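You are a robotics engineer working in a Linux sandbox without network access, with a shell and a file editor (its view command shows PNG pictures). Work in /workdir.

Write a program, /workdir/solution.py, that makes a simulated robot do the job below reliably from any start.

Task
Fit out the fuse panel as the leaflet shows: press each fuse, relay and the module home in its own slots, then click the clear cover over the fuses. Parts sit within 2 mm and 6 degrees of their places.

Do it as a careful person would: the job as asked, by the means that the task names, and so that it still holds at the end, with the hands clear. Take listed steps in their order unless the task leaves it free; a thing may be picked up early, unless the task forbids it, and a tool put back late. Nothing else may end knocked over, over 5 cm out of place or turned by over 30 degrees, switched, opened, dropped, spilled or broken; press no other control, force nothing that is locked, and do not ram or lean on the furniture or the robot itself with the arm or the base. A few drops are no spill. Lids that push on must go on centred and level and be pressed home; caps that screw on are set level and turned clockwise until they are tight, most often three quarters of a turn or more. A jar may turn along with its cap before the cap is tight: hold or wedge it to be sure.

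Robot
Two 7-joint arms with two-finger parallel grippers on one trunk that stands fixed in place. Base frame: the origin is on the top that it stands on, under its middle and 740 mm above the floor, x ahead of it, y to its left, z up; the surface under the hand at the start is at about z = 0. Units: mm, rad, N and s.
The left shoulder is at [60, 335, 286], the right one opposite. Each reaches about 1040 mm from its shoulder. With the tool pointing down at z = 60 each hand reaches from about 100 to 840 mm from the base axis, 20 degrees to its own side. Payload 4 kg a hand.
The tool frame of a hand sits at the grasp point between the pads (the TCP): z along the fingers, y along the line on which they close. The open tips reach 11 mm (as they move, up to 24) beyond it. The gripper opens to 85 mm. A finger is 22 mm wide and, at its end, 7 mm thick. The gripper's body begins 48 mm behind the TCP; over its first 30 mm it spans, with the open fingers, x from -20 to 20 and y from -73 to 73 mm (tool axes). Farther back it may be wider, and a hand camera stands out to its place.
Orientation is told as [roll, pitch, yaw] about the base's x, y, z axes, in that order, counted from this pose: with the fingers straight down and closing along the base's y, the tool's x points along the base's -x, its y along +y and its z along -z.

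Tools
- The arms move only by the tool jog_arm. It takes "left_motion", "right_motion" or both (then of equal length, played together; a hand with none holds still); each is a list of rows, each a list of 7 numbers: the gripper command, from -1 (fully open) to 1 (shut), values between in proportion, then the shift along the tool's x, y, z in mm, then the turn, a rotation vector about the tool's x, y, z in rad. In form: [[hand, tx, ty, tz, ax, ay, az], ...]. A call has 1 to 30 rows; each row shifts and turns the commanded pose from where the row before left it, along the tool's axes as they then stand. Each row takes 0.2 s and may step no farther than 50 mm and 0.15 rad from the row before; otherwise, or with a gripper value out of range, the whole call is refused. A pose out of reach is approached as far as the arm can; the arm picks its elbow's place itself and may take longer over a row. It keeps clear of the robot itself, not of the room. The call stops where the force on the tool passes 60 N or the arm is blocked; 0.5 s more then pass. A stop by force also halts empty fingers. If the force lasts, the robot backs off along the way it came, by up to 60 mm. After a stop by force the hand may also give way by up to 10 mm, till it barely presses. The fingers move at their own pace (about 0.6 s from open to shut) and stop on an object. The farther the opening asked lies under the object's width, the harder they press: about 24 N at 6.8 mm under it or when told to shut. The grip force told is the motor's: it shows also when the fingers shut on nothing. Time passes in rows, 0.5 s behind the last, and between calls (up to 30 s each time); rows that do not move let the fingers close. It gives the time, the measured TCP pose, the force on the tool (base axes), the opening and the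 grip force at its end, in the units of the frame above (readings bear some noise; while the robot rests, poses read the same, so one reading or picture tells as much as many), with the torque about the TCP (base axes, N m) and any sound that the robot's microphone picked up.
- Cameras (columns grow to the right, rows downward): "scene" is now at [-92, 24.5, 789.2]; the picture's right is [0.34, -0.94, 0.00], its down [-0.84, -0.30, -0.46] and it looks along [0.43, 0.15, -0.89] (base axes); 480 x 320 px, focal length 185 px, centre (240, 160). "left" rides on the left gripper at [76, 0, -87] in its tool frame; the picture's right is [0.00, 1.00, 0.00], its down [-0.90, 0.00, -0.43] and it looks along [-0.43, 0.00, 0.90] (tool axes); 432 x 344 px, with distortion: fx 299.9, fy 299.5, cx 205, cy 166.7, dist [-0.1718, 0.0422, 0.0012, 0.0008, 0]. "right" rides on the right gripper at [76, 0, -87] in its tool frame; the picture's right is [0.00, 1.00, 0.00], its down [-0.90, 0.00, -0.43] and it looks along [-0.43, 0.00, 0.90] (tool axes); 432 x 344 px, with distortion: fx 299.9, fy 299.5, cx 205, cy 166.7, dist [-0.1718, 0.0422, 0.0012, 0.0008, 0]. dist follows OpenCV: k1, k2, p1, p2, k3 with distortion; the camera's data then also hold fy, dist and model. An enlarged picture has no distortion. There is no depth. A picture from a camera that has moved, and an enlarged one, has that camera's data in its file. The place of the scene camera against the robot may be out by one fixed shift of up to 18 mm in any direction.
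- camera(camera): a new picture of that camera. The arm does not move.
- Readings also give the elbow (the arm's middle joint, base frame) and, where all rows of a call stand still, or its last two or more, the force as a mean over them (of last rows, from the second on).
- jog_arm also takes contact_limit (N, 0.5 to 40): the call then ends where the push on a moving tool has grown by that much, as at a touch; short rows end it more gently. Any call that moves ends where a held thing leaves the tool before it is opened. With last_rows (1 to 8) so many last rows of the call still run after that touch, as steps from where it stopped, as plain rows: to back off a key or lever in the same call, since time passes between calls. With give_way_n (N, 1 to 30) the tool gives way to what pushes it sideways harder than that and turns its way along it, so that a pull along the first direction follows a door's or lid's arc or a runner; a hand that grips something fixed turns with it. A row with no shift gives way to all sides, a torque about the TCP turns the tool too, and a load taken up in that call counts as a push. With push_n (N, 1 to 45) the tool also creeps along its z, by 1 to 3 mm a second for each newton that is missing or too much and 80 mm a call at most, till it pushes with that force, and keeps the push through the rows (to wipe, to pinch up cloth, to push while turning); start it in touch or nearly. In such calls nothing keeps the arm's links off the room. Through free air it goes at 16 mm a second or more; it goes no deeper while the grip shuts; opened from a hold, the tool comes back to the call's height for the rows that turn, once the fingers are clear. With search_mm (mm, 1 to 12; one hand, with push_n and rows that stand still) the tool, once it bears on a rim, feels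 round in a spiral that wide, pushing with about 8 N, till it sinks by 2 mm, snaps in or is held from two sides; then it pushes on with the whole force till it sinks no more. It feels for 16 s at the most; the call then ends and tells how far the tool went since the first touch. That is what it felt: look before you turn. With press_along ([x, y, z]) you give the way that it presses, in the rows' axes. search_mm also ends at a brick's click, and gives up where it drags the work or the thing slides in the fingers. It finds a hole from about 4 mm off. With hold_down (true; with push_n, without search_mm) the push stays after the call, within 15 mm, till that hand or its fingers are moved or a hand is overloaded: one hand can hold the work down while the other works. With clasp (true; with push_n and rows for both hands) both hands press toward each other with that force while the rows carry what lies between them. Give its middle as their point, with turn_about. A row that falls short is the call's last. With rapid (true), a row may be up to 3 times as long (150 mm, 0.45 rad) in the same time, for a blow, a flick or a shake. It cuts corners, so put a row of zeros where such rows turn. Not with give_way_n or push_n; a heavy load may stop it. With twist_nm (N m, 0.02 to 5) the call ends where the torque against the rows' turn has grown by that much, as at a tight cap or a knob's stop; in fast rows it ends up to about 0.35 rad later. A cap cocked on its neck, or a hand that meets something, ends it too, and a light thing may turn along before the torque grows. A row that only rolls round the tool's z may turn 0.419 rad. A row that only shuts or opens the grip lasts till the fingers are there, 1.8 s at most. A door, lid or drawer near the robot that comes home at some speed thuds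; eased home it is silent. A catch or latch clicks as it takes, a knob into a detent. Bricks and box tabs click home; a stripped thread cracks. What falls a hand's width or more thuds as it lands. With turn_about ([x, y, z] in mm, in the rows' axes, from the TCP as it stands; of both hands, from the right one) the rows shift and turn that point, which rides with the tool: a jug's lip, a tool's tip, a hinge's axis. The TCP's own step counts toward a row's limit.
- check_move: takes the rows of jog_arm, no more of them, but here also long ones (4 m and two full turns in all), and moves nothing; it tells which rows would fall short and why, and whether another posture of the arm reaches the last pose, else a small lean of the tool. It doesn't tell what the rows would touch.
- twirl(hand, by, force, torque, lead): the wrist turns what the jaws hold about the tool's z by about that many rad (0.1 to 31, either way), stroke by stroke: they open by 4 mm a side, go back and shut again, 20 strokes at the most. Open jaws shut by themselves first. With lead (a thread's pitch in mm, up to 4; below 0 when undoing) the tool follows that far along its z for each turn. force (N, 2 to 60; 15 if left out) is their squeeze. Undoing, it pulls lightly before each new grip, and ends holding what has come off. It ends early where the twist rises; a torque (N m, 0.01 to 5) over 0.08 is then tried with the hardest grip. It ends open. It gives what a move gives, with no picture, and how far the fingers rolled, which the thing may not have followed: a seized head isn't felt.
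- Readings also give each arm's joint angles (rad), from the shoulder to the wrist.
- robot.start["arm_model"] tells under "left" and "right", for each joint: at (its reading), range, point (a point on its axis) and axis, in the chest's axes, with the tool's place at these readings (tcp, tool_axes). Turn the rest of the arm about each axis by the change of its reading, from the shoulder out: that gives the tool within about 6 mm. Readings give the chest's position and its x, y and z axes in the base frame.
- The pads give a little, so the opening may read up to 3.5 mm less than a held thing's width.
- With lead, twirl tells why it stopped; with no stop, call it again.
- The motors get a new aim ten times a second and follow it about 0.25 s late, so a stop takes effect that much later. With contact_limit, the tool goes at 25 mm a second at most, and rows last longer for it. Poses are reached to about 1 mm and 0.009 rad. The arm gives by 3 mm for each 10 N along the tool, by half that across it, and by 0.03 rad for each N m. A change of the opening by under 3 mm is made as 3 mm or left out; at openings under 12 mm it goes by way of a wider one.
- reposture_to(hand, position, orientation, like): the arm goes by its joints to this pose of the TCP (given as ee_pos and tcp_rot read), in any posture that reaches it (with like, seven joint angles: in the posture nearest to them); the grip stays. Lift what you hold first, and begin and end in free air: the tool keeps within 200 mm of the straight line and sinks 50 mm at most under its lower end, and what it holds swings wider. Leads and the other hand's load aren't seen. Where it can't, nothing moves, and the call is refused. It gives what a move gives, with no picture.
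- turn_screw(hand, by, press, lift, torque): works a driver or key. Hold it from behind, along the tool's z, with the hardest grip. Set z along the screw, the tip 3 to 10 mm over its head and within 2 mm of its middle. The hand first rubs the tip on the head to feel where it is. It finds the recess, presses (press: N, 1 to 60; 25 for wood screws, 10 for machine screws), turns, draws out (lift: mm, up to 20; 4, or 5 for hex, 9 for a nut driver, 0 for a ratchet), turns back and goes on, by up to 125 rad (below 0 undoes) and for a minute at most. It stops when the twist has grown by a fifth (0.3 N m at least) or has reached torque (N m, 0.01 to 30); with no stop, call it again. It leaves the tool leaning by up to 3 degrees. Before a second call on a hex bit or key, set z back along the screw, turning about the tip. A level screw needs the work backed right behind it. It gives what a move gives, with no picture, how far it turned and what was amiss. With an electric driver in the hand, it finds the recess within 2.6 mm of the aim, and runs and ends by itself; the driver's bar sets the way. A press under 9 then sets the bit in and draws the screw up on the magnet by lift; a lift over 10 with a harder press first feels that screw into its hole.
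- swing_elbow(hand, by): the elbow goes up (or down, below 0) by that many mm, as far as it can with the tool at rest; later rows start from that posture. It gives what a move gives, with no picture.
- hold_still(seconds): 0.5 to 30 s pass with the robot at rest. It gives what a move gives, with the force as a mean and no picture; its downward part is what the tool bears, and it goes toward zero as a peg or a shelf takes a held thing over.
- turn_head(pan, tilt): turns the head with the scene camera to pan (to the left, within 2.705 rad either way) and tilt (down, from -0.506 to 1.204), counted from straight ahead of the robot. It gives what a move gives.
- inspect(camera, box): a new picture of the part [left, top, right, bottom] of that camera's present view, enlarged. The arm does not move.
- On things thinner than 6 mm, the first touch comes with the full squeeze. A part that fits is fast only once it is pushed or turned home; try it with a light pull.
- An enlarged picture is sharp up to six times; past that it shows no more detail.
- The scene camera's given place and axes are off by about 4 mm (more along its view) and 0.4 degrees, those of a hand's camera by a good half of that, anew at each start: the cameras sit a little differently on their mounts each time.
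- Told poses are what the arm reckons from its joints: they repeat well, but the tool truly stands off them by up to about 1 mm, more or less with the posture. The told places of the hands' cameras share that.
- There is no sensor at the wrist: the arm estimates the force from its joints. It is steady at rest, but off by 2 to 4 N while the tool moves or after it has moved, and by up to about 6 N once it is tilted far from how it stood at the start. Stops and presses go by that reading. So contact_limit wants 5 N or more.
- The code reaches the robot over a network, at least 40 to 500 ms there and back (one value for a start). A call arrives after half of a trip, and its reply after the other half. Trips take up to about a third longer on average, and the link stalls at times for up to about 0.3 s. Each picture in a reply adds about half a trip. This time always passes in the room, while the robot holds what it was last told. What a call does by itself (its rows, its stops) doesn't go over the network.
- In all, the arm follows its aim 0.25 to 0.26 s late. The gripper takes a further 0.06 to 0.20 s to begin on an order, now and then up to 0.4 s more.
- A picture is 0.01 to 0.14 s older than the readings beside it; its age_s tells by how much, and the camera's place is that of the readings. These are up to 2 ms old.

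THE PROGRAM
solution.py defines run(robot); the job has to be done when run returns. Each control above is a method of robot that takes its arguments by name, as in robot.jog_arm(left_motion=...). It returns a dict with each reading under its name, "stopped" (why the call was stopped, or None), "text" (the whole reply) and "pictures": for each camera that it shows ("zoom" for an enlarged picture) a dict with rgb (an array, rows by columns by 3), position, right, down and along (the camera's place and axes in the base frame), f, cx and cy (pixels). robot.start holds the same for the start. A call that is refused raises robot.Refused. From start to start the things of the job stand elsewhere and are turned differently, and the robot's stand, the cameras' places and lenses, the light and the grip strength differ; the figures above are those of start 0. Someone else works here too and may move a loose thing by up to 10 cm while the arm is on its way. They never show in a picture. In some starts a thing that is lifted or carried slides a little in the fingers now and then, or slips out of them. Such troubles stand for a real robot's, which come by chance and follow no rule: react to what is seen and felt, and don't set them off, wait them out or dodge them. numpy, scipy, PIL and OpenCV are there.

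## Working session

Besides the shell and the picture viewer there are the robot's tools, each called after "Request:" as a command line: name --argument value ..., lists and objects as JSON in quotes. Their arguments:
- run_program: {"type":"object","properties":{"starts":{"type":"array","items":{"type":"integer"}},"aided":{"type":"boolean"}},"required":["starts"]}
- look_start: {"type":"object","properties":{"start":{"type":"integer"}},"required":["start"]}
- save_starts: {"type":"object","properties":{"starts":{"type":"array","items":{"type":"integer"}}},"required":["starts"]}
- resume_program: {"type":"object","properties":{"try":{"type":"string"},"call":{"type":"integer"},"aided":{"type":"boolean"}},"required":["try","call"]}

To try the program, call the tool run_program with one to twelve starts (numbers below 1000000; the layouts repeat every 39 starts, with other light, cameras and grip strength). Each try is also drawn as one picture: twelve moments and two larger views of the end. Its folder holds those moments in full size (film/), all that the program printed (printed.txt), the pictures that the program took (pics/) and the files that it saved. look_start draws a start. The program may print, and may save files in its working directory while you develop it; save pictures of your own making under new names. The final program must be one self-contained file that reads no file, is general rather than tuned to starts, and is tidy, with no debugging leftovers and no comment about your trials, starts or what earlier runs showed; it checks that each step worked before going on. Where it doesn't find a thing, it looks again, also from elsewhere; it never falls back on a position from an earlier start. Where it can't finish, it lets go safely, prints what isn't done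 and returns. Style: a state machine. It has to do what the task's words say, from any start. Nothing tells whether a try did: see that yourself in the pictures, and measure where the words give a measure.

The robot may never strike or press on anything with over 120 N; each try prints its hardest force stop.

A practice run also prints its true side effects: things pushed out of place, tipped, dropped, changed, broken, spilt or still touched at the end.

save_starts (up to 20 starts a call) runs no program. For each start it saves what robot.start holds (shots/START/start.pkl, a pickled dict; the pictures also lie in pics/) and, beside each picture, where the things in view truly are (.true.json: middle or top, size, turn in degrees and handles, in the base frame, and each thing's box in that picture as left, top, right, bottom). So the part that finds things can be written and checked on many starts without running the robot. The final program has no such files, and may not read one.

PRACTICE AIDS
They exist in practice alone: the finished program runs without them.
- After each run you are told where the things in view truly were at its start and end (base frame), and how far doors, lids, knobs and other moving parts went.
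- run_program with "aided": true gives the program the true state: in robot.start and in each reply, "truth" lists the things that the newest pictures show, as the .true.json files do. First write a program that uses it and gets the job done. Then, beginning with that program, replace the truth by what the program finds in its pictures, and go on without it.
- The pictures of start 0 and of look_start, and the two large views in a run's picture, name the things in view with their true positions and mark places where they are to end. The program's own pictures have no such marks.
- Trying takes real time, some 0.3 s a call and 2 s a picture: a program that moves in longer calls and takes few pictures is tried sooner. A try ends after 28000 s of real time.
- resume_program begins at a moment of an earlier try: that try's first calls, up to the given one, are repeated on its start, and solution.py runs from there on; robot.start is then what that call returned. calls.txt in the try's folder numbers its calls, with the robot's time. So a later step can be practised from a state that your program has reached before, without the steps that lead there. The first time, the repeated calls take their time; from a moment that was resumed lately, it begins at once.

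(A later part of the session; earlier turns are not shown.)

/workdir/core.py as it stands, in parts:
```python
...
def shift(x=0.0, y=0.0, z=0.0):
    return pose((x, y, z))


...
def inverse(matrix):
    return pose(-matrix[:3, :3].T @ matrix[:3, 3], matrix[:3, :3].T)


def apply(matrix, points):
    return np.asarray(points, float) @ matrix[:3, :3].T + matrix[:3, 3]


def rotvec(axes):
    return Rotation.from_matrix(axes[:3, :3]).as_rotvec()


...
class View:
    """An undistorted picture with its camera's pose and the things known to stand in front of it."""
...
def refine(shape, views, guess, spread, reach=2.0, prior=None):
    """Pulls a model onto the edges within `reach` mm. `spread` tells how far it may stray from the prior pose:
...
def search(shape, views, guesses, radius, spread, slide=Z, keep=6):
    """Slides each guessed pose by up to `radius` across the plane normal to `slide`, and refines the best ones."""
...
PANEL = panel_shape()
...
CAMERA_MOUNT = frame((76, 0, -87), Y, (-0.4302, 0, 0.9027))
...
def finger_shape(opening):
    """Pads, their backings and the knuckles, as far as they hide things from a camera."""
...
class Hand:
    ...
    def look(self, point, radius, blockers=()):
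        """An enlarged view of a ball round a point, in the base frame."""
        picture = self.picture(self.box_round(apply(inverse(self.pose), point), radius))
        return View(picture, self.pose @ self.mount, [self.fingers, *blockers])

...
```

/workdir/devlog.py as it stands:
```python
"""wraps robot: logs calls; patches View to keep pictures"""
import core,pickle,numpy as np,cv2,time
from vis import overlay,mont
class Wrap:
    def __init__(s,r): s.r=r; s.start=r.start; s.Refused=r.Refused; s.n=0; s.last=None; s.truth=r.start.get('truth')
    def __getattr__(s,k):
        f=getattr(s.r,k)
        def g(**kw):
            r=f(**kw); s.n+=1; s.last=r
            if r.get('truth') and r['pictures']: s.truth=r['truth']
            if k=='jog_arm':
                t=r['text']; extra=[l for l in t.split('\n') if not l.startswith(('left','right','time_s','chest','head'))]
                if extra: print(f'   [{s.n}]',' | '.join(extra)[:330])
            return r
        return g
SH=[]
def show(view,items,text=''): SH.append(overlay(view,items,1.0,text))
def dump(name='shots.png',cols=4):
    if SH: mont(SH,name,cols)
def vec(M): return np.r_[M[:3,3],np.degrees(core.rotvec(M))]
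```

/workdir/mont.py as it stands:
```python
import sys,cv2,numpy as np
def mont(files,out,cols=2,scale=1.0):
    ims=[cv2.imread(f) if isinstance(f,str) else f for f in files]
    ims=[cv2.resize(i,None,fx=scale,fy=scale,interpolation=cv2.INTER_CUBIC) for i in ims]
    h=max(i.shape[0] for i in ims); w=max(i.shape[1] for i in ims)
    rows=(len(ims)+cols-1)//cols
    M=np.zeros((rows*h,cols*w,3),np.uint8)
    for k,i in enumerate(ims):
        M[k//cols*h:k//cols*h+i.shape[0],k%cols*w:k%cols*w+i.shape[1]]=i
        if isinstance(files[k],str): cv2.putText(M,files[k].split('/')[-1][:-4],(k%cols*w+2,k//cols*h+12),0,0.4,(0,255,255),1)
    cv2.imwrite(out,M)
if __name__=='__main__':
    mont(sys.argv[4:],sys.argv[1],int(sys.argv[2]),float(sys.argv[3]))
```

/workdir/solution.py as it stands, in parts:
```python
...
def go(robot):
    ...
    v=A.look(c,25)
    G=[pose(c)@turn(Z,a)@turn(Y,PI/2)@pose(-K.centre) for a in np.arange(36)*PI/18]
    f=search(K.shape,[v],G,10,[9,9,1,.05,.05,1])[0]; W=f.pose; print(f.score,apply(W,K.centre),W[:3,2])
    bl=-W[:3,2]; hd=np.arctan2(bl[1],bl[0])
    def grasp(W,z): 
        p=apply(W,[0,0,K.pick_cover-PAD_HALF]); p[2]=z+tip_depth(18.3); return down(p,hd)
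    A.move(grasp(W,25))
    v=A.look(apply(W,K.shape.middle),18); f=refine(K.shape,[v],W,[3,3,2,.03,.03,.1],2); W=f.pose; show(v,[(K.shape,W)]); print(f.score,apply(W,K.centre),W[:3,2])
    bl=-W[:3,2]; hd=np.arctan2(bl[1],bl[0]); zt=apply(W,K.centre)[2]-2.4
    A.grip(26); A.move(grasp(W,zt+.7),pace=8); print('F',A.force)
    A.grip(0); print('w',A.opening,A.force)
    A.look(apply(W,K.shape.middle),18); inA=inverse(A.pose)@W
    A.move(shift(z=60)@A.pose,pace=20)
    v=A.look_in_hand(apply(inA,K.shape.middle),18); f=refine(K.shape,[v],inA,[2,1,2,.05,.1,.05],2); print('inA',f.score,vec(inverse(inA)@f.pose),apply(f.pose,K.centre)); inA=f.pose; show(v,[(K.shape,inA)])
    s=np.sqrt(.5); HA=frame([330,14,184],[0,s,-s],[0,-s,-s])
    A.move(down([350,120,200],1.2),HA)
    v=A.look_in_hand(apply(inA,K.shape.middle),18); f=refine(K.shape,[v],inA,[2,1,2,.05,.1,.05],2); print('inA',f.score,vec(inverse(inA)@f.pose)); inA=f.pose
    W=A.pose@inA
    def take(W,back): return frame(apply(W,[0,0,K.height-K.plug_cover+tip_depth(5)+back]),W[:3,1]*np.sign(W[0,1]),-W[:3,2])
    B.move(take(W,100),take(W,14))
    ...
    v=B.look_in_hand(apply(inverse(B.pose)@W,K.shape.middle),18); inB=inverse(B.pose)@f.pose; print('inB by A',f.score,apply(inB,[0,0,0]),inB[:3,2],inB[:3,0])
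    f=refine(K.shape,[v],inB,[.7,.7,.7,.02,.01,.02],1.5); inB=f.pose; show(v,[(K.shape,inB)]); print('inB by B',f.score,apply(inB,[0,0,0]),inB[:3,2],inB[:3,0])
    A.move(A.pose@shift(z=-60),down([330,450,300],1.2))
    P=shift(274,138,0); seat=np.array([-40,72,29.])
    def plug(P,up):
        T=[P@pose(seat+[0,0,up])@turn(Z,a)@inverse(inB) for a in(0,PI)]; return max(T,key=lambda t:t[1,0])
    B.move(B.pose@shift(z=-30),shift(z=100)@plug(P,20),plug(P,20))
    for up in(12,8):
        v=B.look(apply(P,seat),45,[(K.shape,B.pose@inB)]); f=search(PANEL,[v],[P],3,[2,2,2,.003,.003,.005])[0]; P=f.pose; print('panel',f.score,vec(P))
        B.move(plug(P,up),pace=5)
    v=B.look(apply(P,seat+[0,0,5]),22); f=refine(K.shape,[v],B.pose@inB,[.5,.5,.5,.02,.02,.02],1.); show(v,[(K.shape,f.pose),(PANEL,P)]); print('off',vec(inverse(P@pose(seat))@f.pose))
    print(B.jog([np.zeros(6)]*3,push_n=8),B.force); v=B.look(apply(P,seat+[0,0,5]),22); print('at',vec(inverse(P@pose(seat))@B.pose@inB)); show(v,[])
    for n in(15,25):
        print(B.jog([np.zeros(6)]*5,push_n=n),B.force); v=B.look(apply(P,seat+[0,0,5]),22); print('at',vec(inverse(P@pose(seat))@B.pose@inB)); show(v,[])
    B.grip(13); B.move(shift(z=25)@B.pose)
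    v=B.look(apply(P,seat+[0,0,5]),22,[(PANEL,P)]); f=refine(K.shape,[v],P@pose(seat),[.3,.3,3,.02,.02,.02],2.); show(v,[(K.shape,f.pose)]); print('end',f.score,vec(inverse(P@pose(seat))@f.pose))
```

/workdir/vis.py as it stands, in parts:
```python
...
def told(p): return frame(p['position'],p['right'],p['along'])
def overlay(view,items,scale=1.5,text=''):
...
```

View /workdir/runs/010_start0/shots.png

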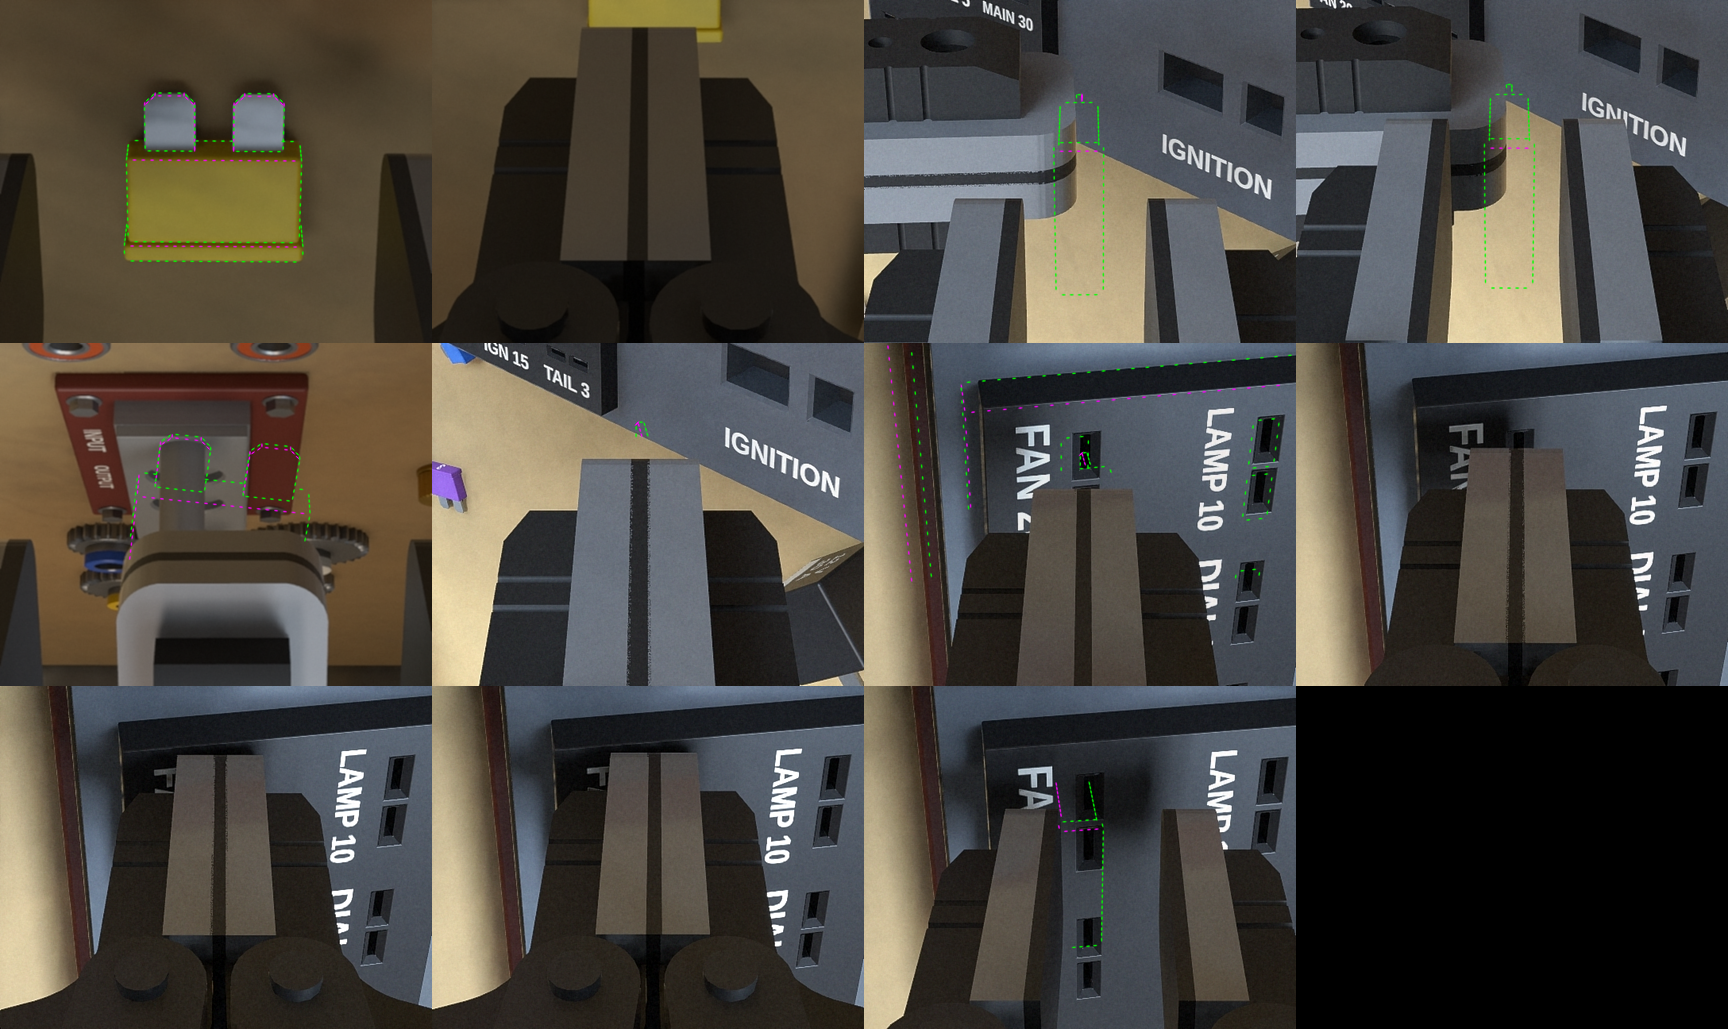

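```bash
cd /workdir && cat runs/010_start0/calls.txt | head -40; python mont.py v/a.png 3 1.3 runs/010_start0/pics/0{17,20,24,26}_zoom.png runs/010_start0/pics/0{06,09}_zoom.png; cat runs/010_start0/pics/024_zoom.json
```

```text
1 2.8 s jog_arm
2 5.7 s jog_arm
3 8.5 s jog_arm
4 9.8 s jog_arm
5 9.9 s inspect
6 11.2 s jog_arm
7 11.3 s inspect
8 12.9 s jog_arm
9 13.0 s inspect
10 14.3 s jog_arm
11 14.3 s inspect
12 15.3 s jog_arm
13 17.8 s jog_arm
14 17.8 s inspect
15 23.1 s jog_arm
16 23.1 s inspect
17 24.1 s jog_arm
18 25.3 s jog_arm
19 26.5 s jog_arm
20 26.6 s inspect
21 27.5 s jog_arm
22 27.6 s inspect
23 32.8 s jog_arm
24 32.9 s inspect
25 35.1 s jog_arm
26 35.1 s inspect
27 36.4 s jog_arm
28 36.4 s inspect
29 37.5 s jog_arm
30 38.6 s jog_arm
31 39.8 s jog_arm
32 39.9 s inspect
33 40.0 s inspect
34 42.8 s jog_arm
35 46.8 s jog_arm
36 46.9 s inspect
37 47.9 s jog_arm
38 48.0 s inspect
39 49.0 s jog_arm
40 49.0 s inspect
{"position": [345.0, 73.1, 115.9], "right": [-0.406, 0.9139, 0.0042], "down": [0.8272, 0.3656, 0.4267], "along": [0.3884, 0.1767, -0.9044], "f": 1295.7, "cx": 220.6, "cy": -96.7, "age_s": 0.053}
```

View /workdir/v/a.png

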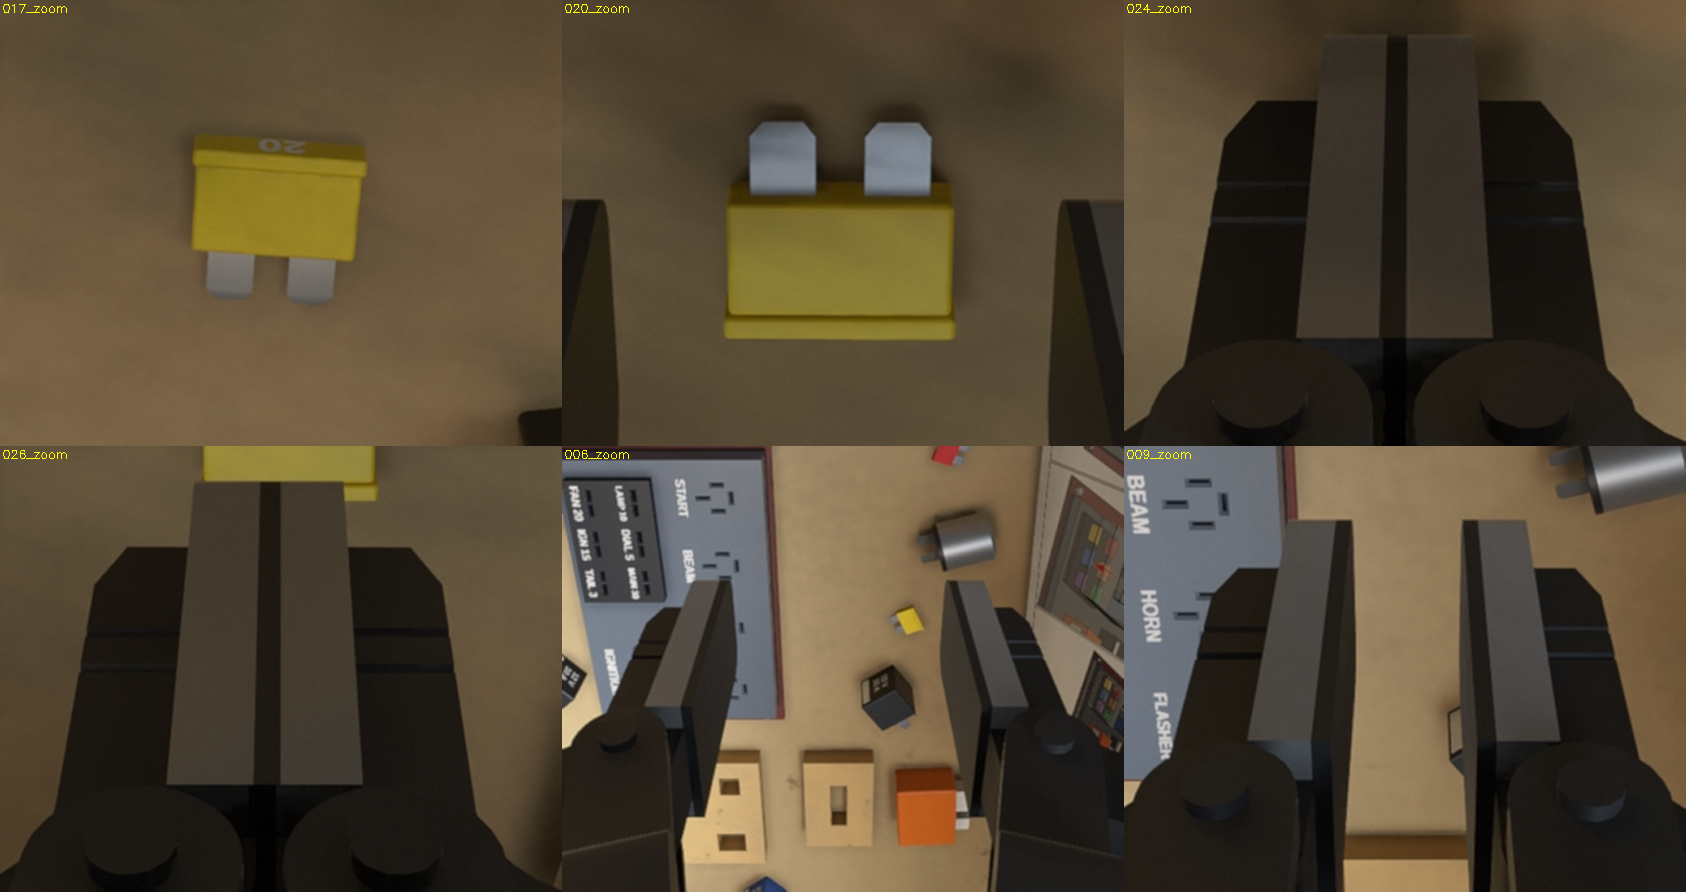

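```bash
cd /workdir && cat >> vis.py <<'E'
import json
from PIL import Image
def load(path):
    path=path.replace('.png','').replace('.json','')
    p=json.load(open(path+'.json')); p['rgb']=np.array(Image.open(path+'.png').convert('RGB')); return p
def vec(M): return np.r_[M[:3,3],np.degrees(rotvec(M))]
E
cat > t5.py <<'E'
from vis import *
ims=[]
mount=CAMERA_MOUNT@shift(.33,-1.21,-.1)
for n in ('043','045','047'):
    p=load(f'runs/010_start0/pics/{n}_zoom'); T=told(p)@inverse(CAMERA_MOUNT)
    v=View(p,T@mount,[(finger_shape(0),T)])
    P=shift(274,138,0)
    ims.append(overlay(v,[(PANEL,P)],1.3))
    for f in search(PANEL,[v],[P],3,[2,2,2,.003,.003,.005]): print(n,'search',f.score,vec(f.pose))
    f=refine(PANEL,[v],P,[2,2,1,.003,.003,.005],3); print(n,f.score,vec(f.pose))
    ims.append(overlay(v,[(PANEL,f.pose)],1.3))
mont(ims,'v/a.png',2)
E
python t5.py; cat mont.py; python -c "
import pickle,numpy as np
m=pickle.load(open('/workdir/mounts.pkl','rb')); print(m)"
```

```text
043 search 0.8120386893170846 [274.51 138.46   0.03   0.01   0.    -0.05]
043 0.8168108949480801 [274.47 138.48   0.08   0.01   0.01  -0.06]
045 search 0.7929768656714223 [273.96 138.77   0.97   0.01   0.02  -0.09]
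045 0.7943240069032269 [273.97 138.7    0.87   0.02   0.02  -0.11]
047 search 0.5079932773639332 [273.34 122.21 -16.22  -0.11  -0.1   -0.15]
047 0.8351219173924987 [274.27 138.28   0.26  -0.02   0.03  -0.04]
import sys,cv2,numpy as np
def mont(files,out,cols=2,scale=1.0):
    ims=[cv2.imread(f) if isinstance(f,str) else f for f in files]
    ims=[cv2.resize(i,None,fx=scale,fy=scale,interpolation=cv2.INTER_CUBIC) for i in ims]
    h=max(i.shape[0] for i in ims); w=max(i.shape[1] for i in ims)
    rows=(len(ims)+cols-1)//cols
    M=np.zeros((rows*h,cols*w,3),np.uint8)
    for k,i in enumerate(ims):
        M[k//cols*h:k//cols*h+i.shape[0],k%cols*w:k%cols*w+i.shape[1]]=i
        if isinstance(files[k],str): cv2.putText(M,files[k].split('/')[-1][:-4],(k%cols*w+2,k//cols*h+12),0,0.4,(0,255,255),1)
    cv2.imwrite(out,M)
if __name__=='__main__':
    mont(sys.argv[4:],sys.argv[1],int(sys.argv[2]),float(sys.argv[3]))
[array([[ 2.27698227e-04, -9.01606280e-01, -4.32557584e-01,
         7.75790212e+01],
       [ 9.99999657e-01,  5.49940395e-04, -6.19874845e-04,
         9.80132084e-01],
       [ 7.96763942e-04, -4.32557294e-01,  9.01606096e-01,
        -8.97727581e+01],
       [ 0.00000000e+00,  0.00000000e+00,  0.00000000e+00,
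         1.00000000e+00]]), array([[-6.71583938e-04, -9.00852875e-01, -4.34123998e-01,
         7.68661166e+01],
       [ 9.99996551e-01,  4.97207987e-04, -2.57873988e-03,
         3.91993933e-01],
       [ 2.53891515e-03, -4.34124233e-01,  9.00849435e-01,
        -8.51075021e+01],
       [ 0.00000000e+00,  0.00000000e+00,  0.00000000e+00,
         1.00000000e+00]]), array([[-2.57445468e-03, -9.02615697e-01, -4.30439631e-01,
         7.76185422e+01],
       [ 9.99990953e-01, -3.78133343e-03,  1.94837897e-03,
         1.30350549e+00],
       [-3.38627321e-03, -4.30430720e-01,  9.02617266e-01,
        -8.19768665e+01],
       [ 0.00000000e+00,  0.00000000e+00,  0.00000000e+00,
         1.00000000e+00]]), array([[-3.44420938e-03, -9.01304796e-01, -4.33171792e-01,
         7.68591300e+01],
       [ 9.99987522e-01, -4.67175922e-03,  1.76953486e-03,
         2.68883949e-01],
       [-3.61856457e-03, -4.33160292e-01,  9.01309640e-01,
        -8.71197557e+01],
       [ 0.00000000e+00,  0.00000000e+00,  0.00000000e+00,
         1.00000000e+00]]), array([[-3.01258105e-04, -9.00357621e-01, -4.35150621e-01,
         7.39438576e+01],
       [ 9.99995353e-01, -1.59138924e-03,  2.60039322e-03,
         2.19010581e+00],
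       [-3.03377787e-03, -4.35147816e-01,  9.00353916e-01,
        -8.50412780e+01],
       [ 0.00000000e+00,  0.00000000e+00,  0.00000000e+00,
         1.00000000e+00]]), array([[-1.06358593e-03, -8.99716571e-01, -4.36473322e-01,
         7.66512981e+01],
       [ 9.99998487e-01, -3.55995883e-04, -1.70294240e-03,
        -5.74148081e-01],
       [ 1.37678279e-03, -4.36474473e-01,  8.99715588e-01,
        -9.08677691e+01],
       [ 0.00000000e+00,  0.00000000e+00,  0.00000000e+00,
         1.00000000e+00]]), array([[-9.37786803e-04, -9.00955101e-01, -4.33911311e-01,
         7.25088801e+01],
       [ 9.99999025e-01, -3.95775164e-04, -1.33946782e-03,
         3.24368992e+00],
       [ 1.03506904e-03, -4.33912144e-01,  9.00954594e-01,
        -8.20604960e+01],
       [ 0.00000000e+00,  0.00000000e+00,  0.00000000e+00,
         1.00000000e+00]]), array([[-3.06394432e-04, -9.01518432e-01, -4.32740596e-01,
         7.99167807e+01],
       [ 9.99999458e-01,  1.54229607e-04, -1.02933514e-03,
         1.15376542e+00],
       [ 9.94706010e-04, -4.32740677e-01,  9.01517896e-01,
        -9.07085059e+01],
       [ 0.00000000e+00,  0.00000000e+00,  0.00000000e+00,
         1.00000000e+00]])]
```

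View /workdir/v/a.png

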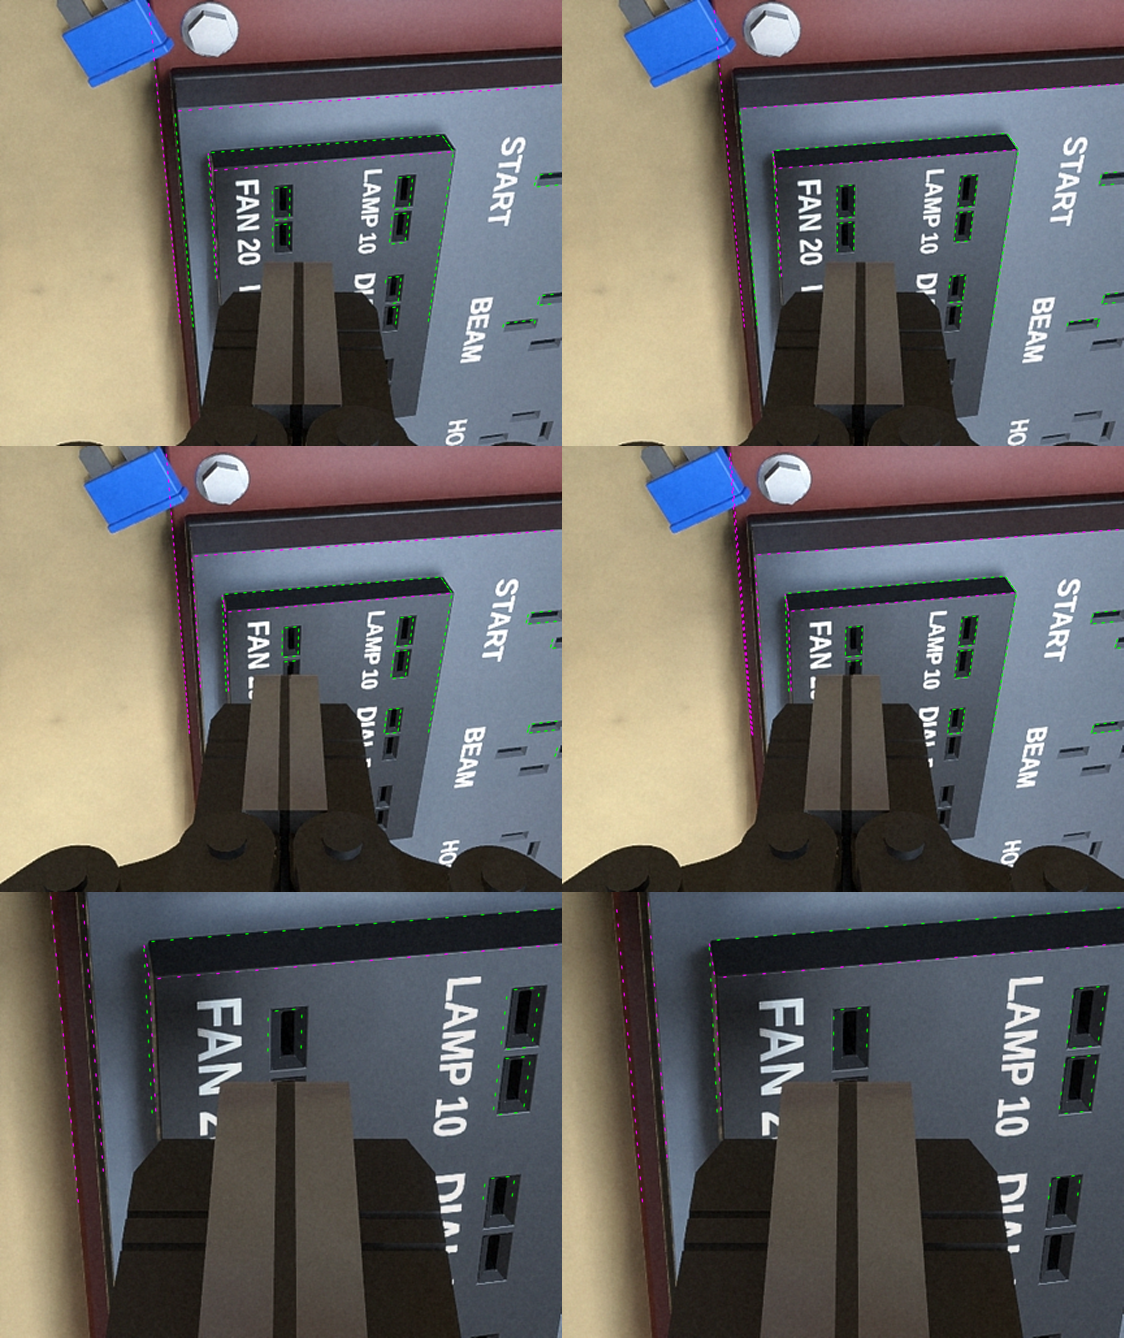

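```bash
cd /workdir && python - <<'E'
s=open('solution.py').read()
s=s.replace("zt=apply(W,K.centre)[2]-2.4","zt=-1.2")
s=s.replace("f=search(PANEL,[v],[P],3,[2,2,2,.003,.003,.005])[0]","f=refine(PANEL,[v],P,[2,2,1,.003,.003,.005],2.5)")
s=s.replace("    A.look(apply(W,K.shape.middle),18); inA","    show(A.look(apply(W,K.shape.middle),18),[]); inA")
open('solution.py','w').write(s)
E
```

```text
(no output)
```

Request:
run_program --starts '[0]' --aided true

```text
start 0: the program ran to its end; ended at 57 s after 49 calls; force stops 0; side effects: none; picture: runs/011_start0/film.png
truly, at the start (base frame, mm): red fuse middle [446.0, 232.0, 2.0], turned -110.0 degrees; orange fuse middle [389.0, 449.0, 2.0], turned 73.0 degrees; green fuse middle [323.0, 419.0, 2.0], turned -74.0 degrees; yellow fuse middle [423.0, 109.0, 2.0], turned 114.0 degrees; black relay middle [415.0, 49.0, 14.0], turned -55.0 degrees; blue relay middle [318.0, -171.0, 14.0], turned -49.0 degrees; black relay middle [177.0, 62.0, 14.0], turned -139.0 degrees; flasher relay middle [450.0, 175.0, 15.0], turned -73.0 degrees; ignition module middle [449.0, -54.0, 12.0], turned -87.0 degrees; fuse cover middle [375.0, 315.0, 18.0], turned -84.0 degrees; ignition holder middle [377.0, -52.0, 7.0], turned -90.0 degrees; fuse panel leaflet middle [599.0, 131.0, 133.0], turned -88.0 degrees; relay holder middle [264.0, -62.0, 7.0], turned -90.0 degrees; input shaft middle [442.0, -325.0, 59.0], turned -90.0 degrees; red banded input gear middle [312.0, -252.0, 10.0], turned -90.0 degrees; yellow banded input gear middle [357.0, -317.0, 10.0], turned -90.0 degrees
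truly, at the end (base frame, mm): red fuse middle [446.0, 232.0, 2.0], turned -110.0 degrees; orange fuse middle [389.0, 449.0, 2.0], turned 73.0 degrees; green fuse middle [323.0, 419.0, 2.0], turned -74.0 degrees; yellow fuse middle [380.0, 54.0, 2.0], turned 170.0 degrees; blue fuse middle [202.0, 245.0, 4.0], turned 28.0 degrees; purple fuse middle [132.0, 255.0, 2.0], turned 104.0 degrees; black relay middle [415.0, 49.0, 14.0], turned -55.0 degrees; blue relay middle [318.0, -171.0, 14.0], turned -49.0 degrees; black relay middle [177.0, 62.0, 14.0], turned -139.0 degrees; flasher relay middle [450.0, 175.0, 15.0], turned -73.0 degrees; ignition module middle [449.0, -54.0, 12.0], turned -87.0 degrees; fuse cover middle [375.0, 315.0, 18.0], turned -84.0 degrees; fuse holder middle [268.0, 333.0, 7.0], turned -90.0 degrees; relay holder middle [264.0, -62.0, 7.0], turned -90.0 degrees; ignition holder middle [377.0, -52.0, 7.0], turned -90.0 degrees; fuse panel leaflet middle [599.0, 131.0, 133.0], turned -88.0 degrees
True [ 0.92  0.13 -3.23 -0.   -0.   -0.04]
True [ 0.33 -1.21 -0.09 -0.   -0.09  0.04]
0.9060459345102763 [425.21 110.42   3.38] [0.91 0.41 0.04]
0.8984765284046814 [424.97 110.2    4.02] [0.91 0.41 0.04]
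F [-0.7  1.7  3. ]
w 18.5 [-0.5  1.7  3.5]
inA 0.8790473626852859 [ 0.03 -0.36 -0.03 -0.01  0.13 -0.07] [-11.19  -0.02  20.74]
inA 0.5018342004946131 [-0.05  0.02 -0.57 -0.51 -9.41  0.77]
B sees 0.3160594700172841 [ 0.28  0.24  0.21 -0.05  0.01 -0.28]
F [-2.  -2.5  2.4] [-0.9  3.  -3.3]
w 0.0 [-1.7 -5.9  1.6] [-1.8  4.4 -3.5]
   [30] heard: thud | stopped in row 1 (right hand): the held thing left the tool; the commanded pose is now the measured one
inB by A 0.26892597159384224 [ 0.   -0.82 30.83] [-0.02  0.17 -0.98] [0.02 0.98 0.17]
inB by B 0.10015204955411151 [-0.59 -0.89 30.48] [-0.02  0.18 -0.98] [0.02 0.98 0.17]
panel 0.8860066927087136 [273.8  138.35   0.64   0.    -0.01  -0.14]
panel 0.8533518095912908 [274.03 138.28   0.81  -0.02   0.    -0.19]
off [ 0.38  0.16  8.02  0.15 -0.42 -0.21]
None [-0.8 -0.9 -1.1]
at [ 2.82  0.63 -2.21  0.12 -0.32 -0.23]
None [-4.6 -7.7 14.5]
at [ 3.43 -0.41 -7.23  0.18 -0.22 -0.16]
None [ -7.3 -12.3  26.1]
at [ 3.27 -0.34 -7.57  0.41 -0.17 -0.13]
end 0.5678578239023585 [-0.7  -0.   -8.56  0.03 -1.79 -0.01]
```

View /workdir/runs/011_start0/shots.png

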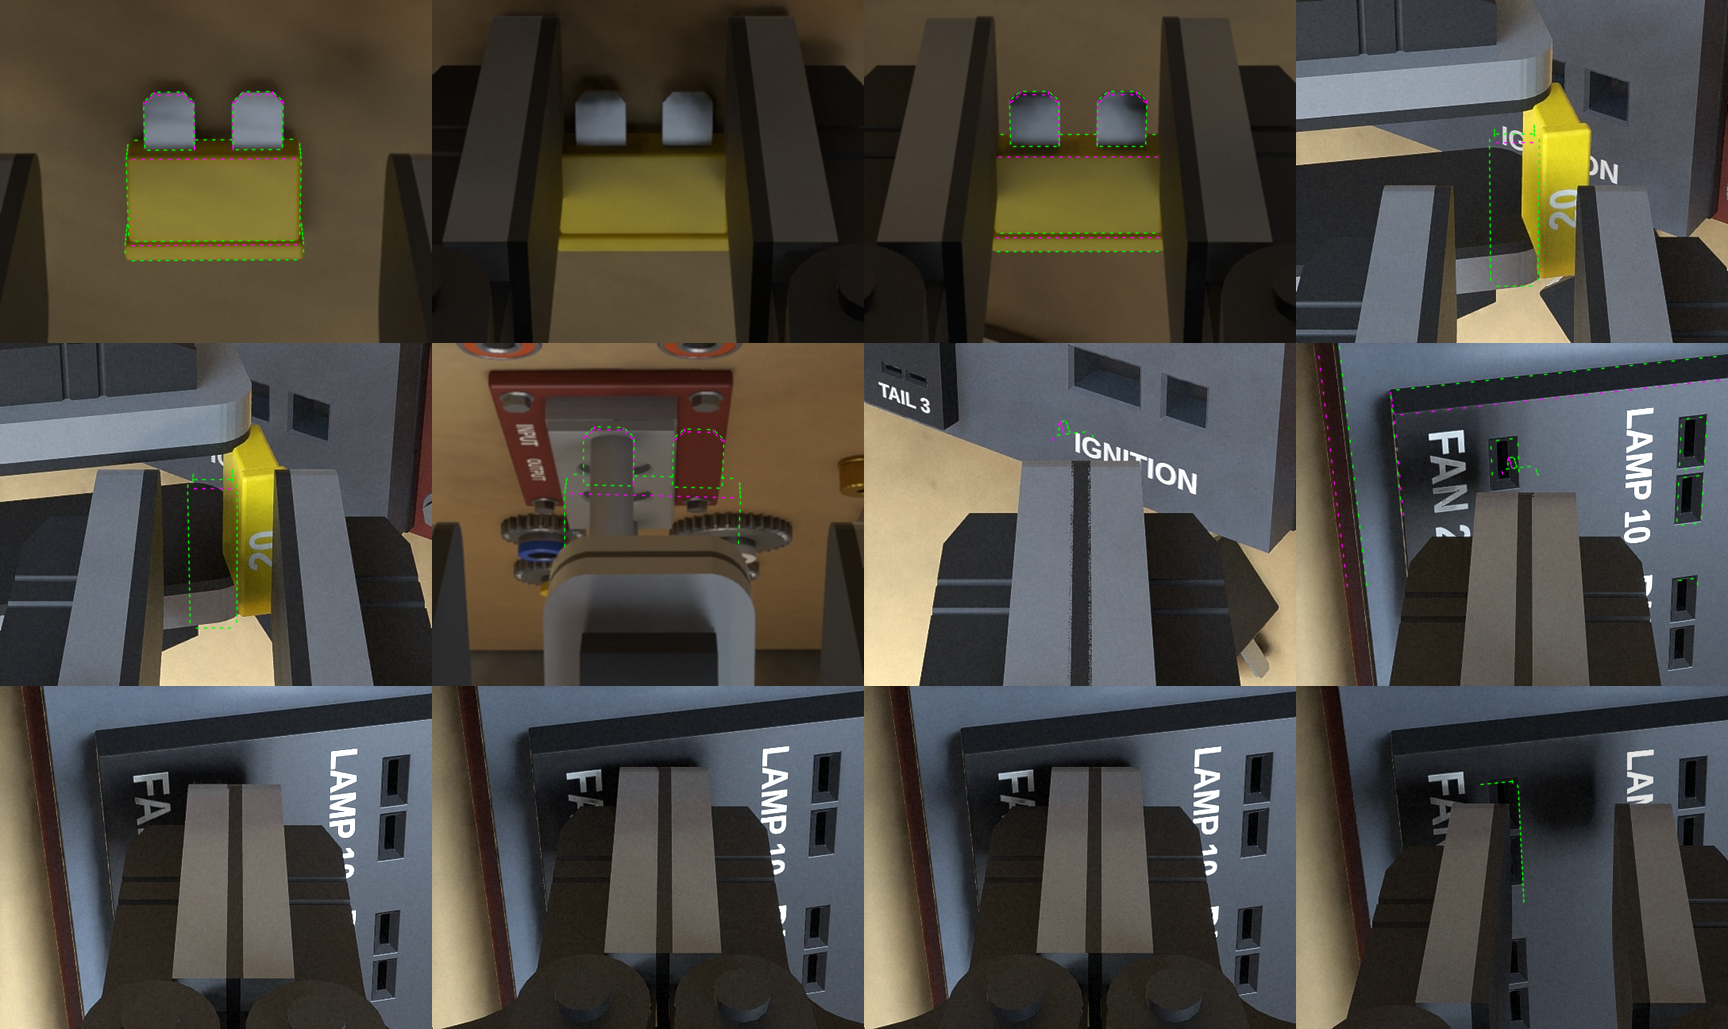

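```bash
cd /workdir && ls runs/011_start0/pics | grep png | tr '\n' ' '; python mont.py v/a.png 2 1.8 runs/011_start0/pics/0{26,29,31,33}_zoom.png
```

```text
000_left.png 000_right.png 000_scene.png 006_zoom.png 009_zoom.png 011_zoom.png 013_zoom.png 017_zoom.png 020_zoom.png 024_zoom.png 027_zoom.png 030_zoom.png 032_zoom.png 034_zoom.png 039_zoom.png 040_zoom.png 044_zoom.png 046_zoom.png 048_zoom.png 050_zoom.png 052_zoom.png 055_zoom.png 058_zoom.png [ WARN:0@0.006] global loadsave.cpp:275 findDecoder imread_('runs/011_start0/pics/026_zoom.png'): can't open/read file: check file path/integrity
[ WARN:0@0.006] global loadsave.cpp:275 findDecoder imread_('runs/011_start0/pics/029_zoom.png'): can't open/read file: check file path/integrity
[ WARN:0@0.006] global loadsave.cpp:275 findDecoder imread_('runs/011_start0/pics/031_zoom.png'): can't open/read file: check file path/integrity
[ WARN:0@0.006] global loadsave.cpp:275 findDecoder imread_('runs/011_start0/pics/033_zoom.png'): can't open/read file: check file path/integrity
Traceback (most recent call last):
  File "/workdir/mont.py", line 13, in <module>
    mont(sys.argv[4:],sys.argv[1],int(sys.argv[2]),float(sys.argv[3]))
    ~~~~^^^^^^^^^^^^^^^^^^^^^^^^^^^^^^^^^^^^^^^^^^^^^^^^^^^^^^^^^^^^^^
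  File "/workdir/mont.py", line 4, in mont
    ims=[cv2.resize(i,None,fx=scale,fy=scale,interpolation=cv2.INTER_CUBIC) for i in ims]
         ~~~~~~~~~~^^^^^^^^^^^^^^^^^^^^^^^^^^^^^^^^^^^^^^^^^^^^^^^^^^^^^^^^
cv2.error: OpenCV(4.12.0) /io/opencv/modules/imgproc/src/resize.cpp:4208: error: (-215:Assertion failed) !ssize.empty() in function 'resize'
```

View /workdir/v/a.png

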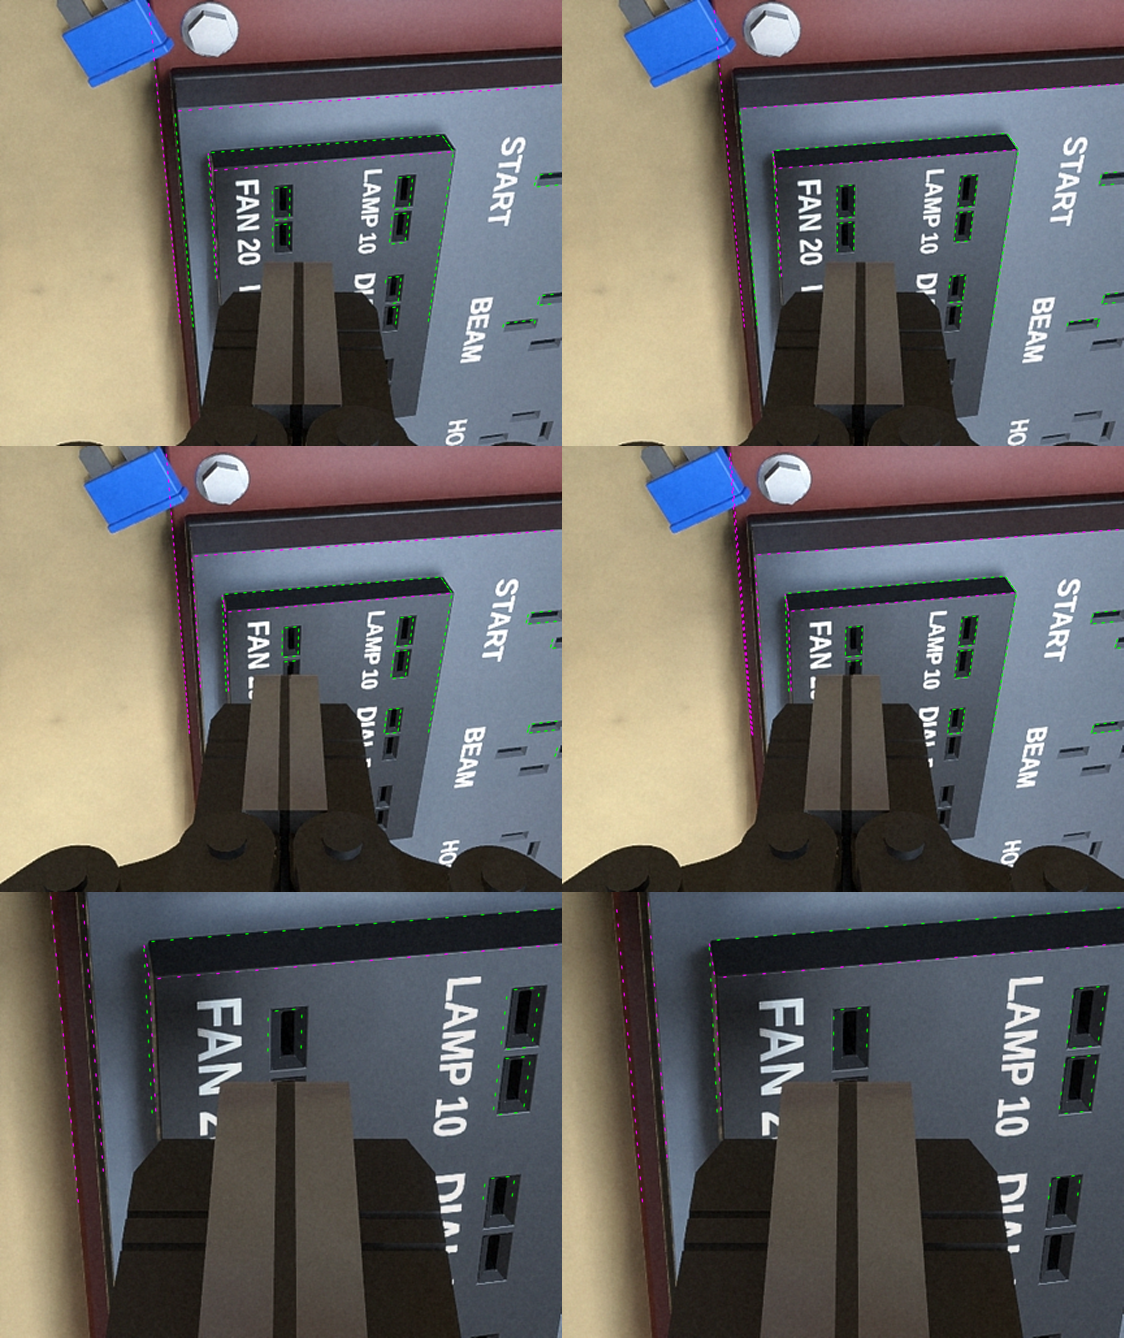

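```bash
cd /workdir && python mont.py v/a.png 2 1.5 runs/011_start0/pics/0{27,30,32,34}_zoom.png
```

```text
(no output)
```

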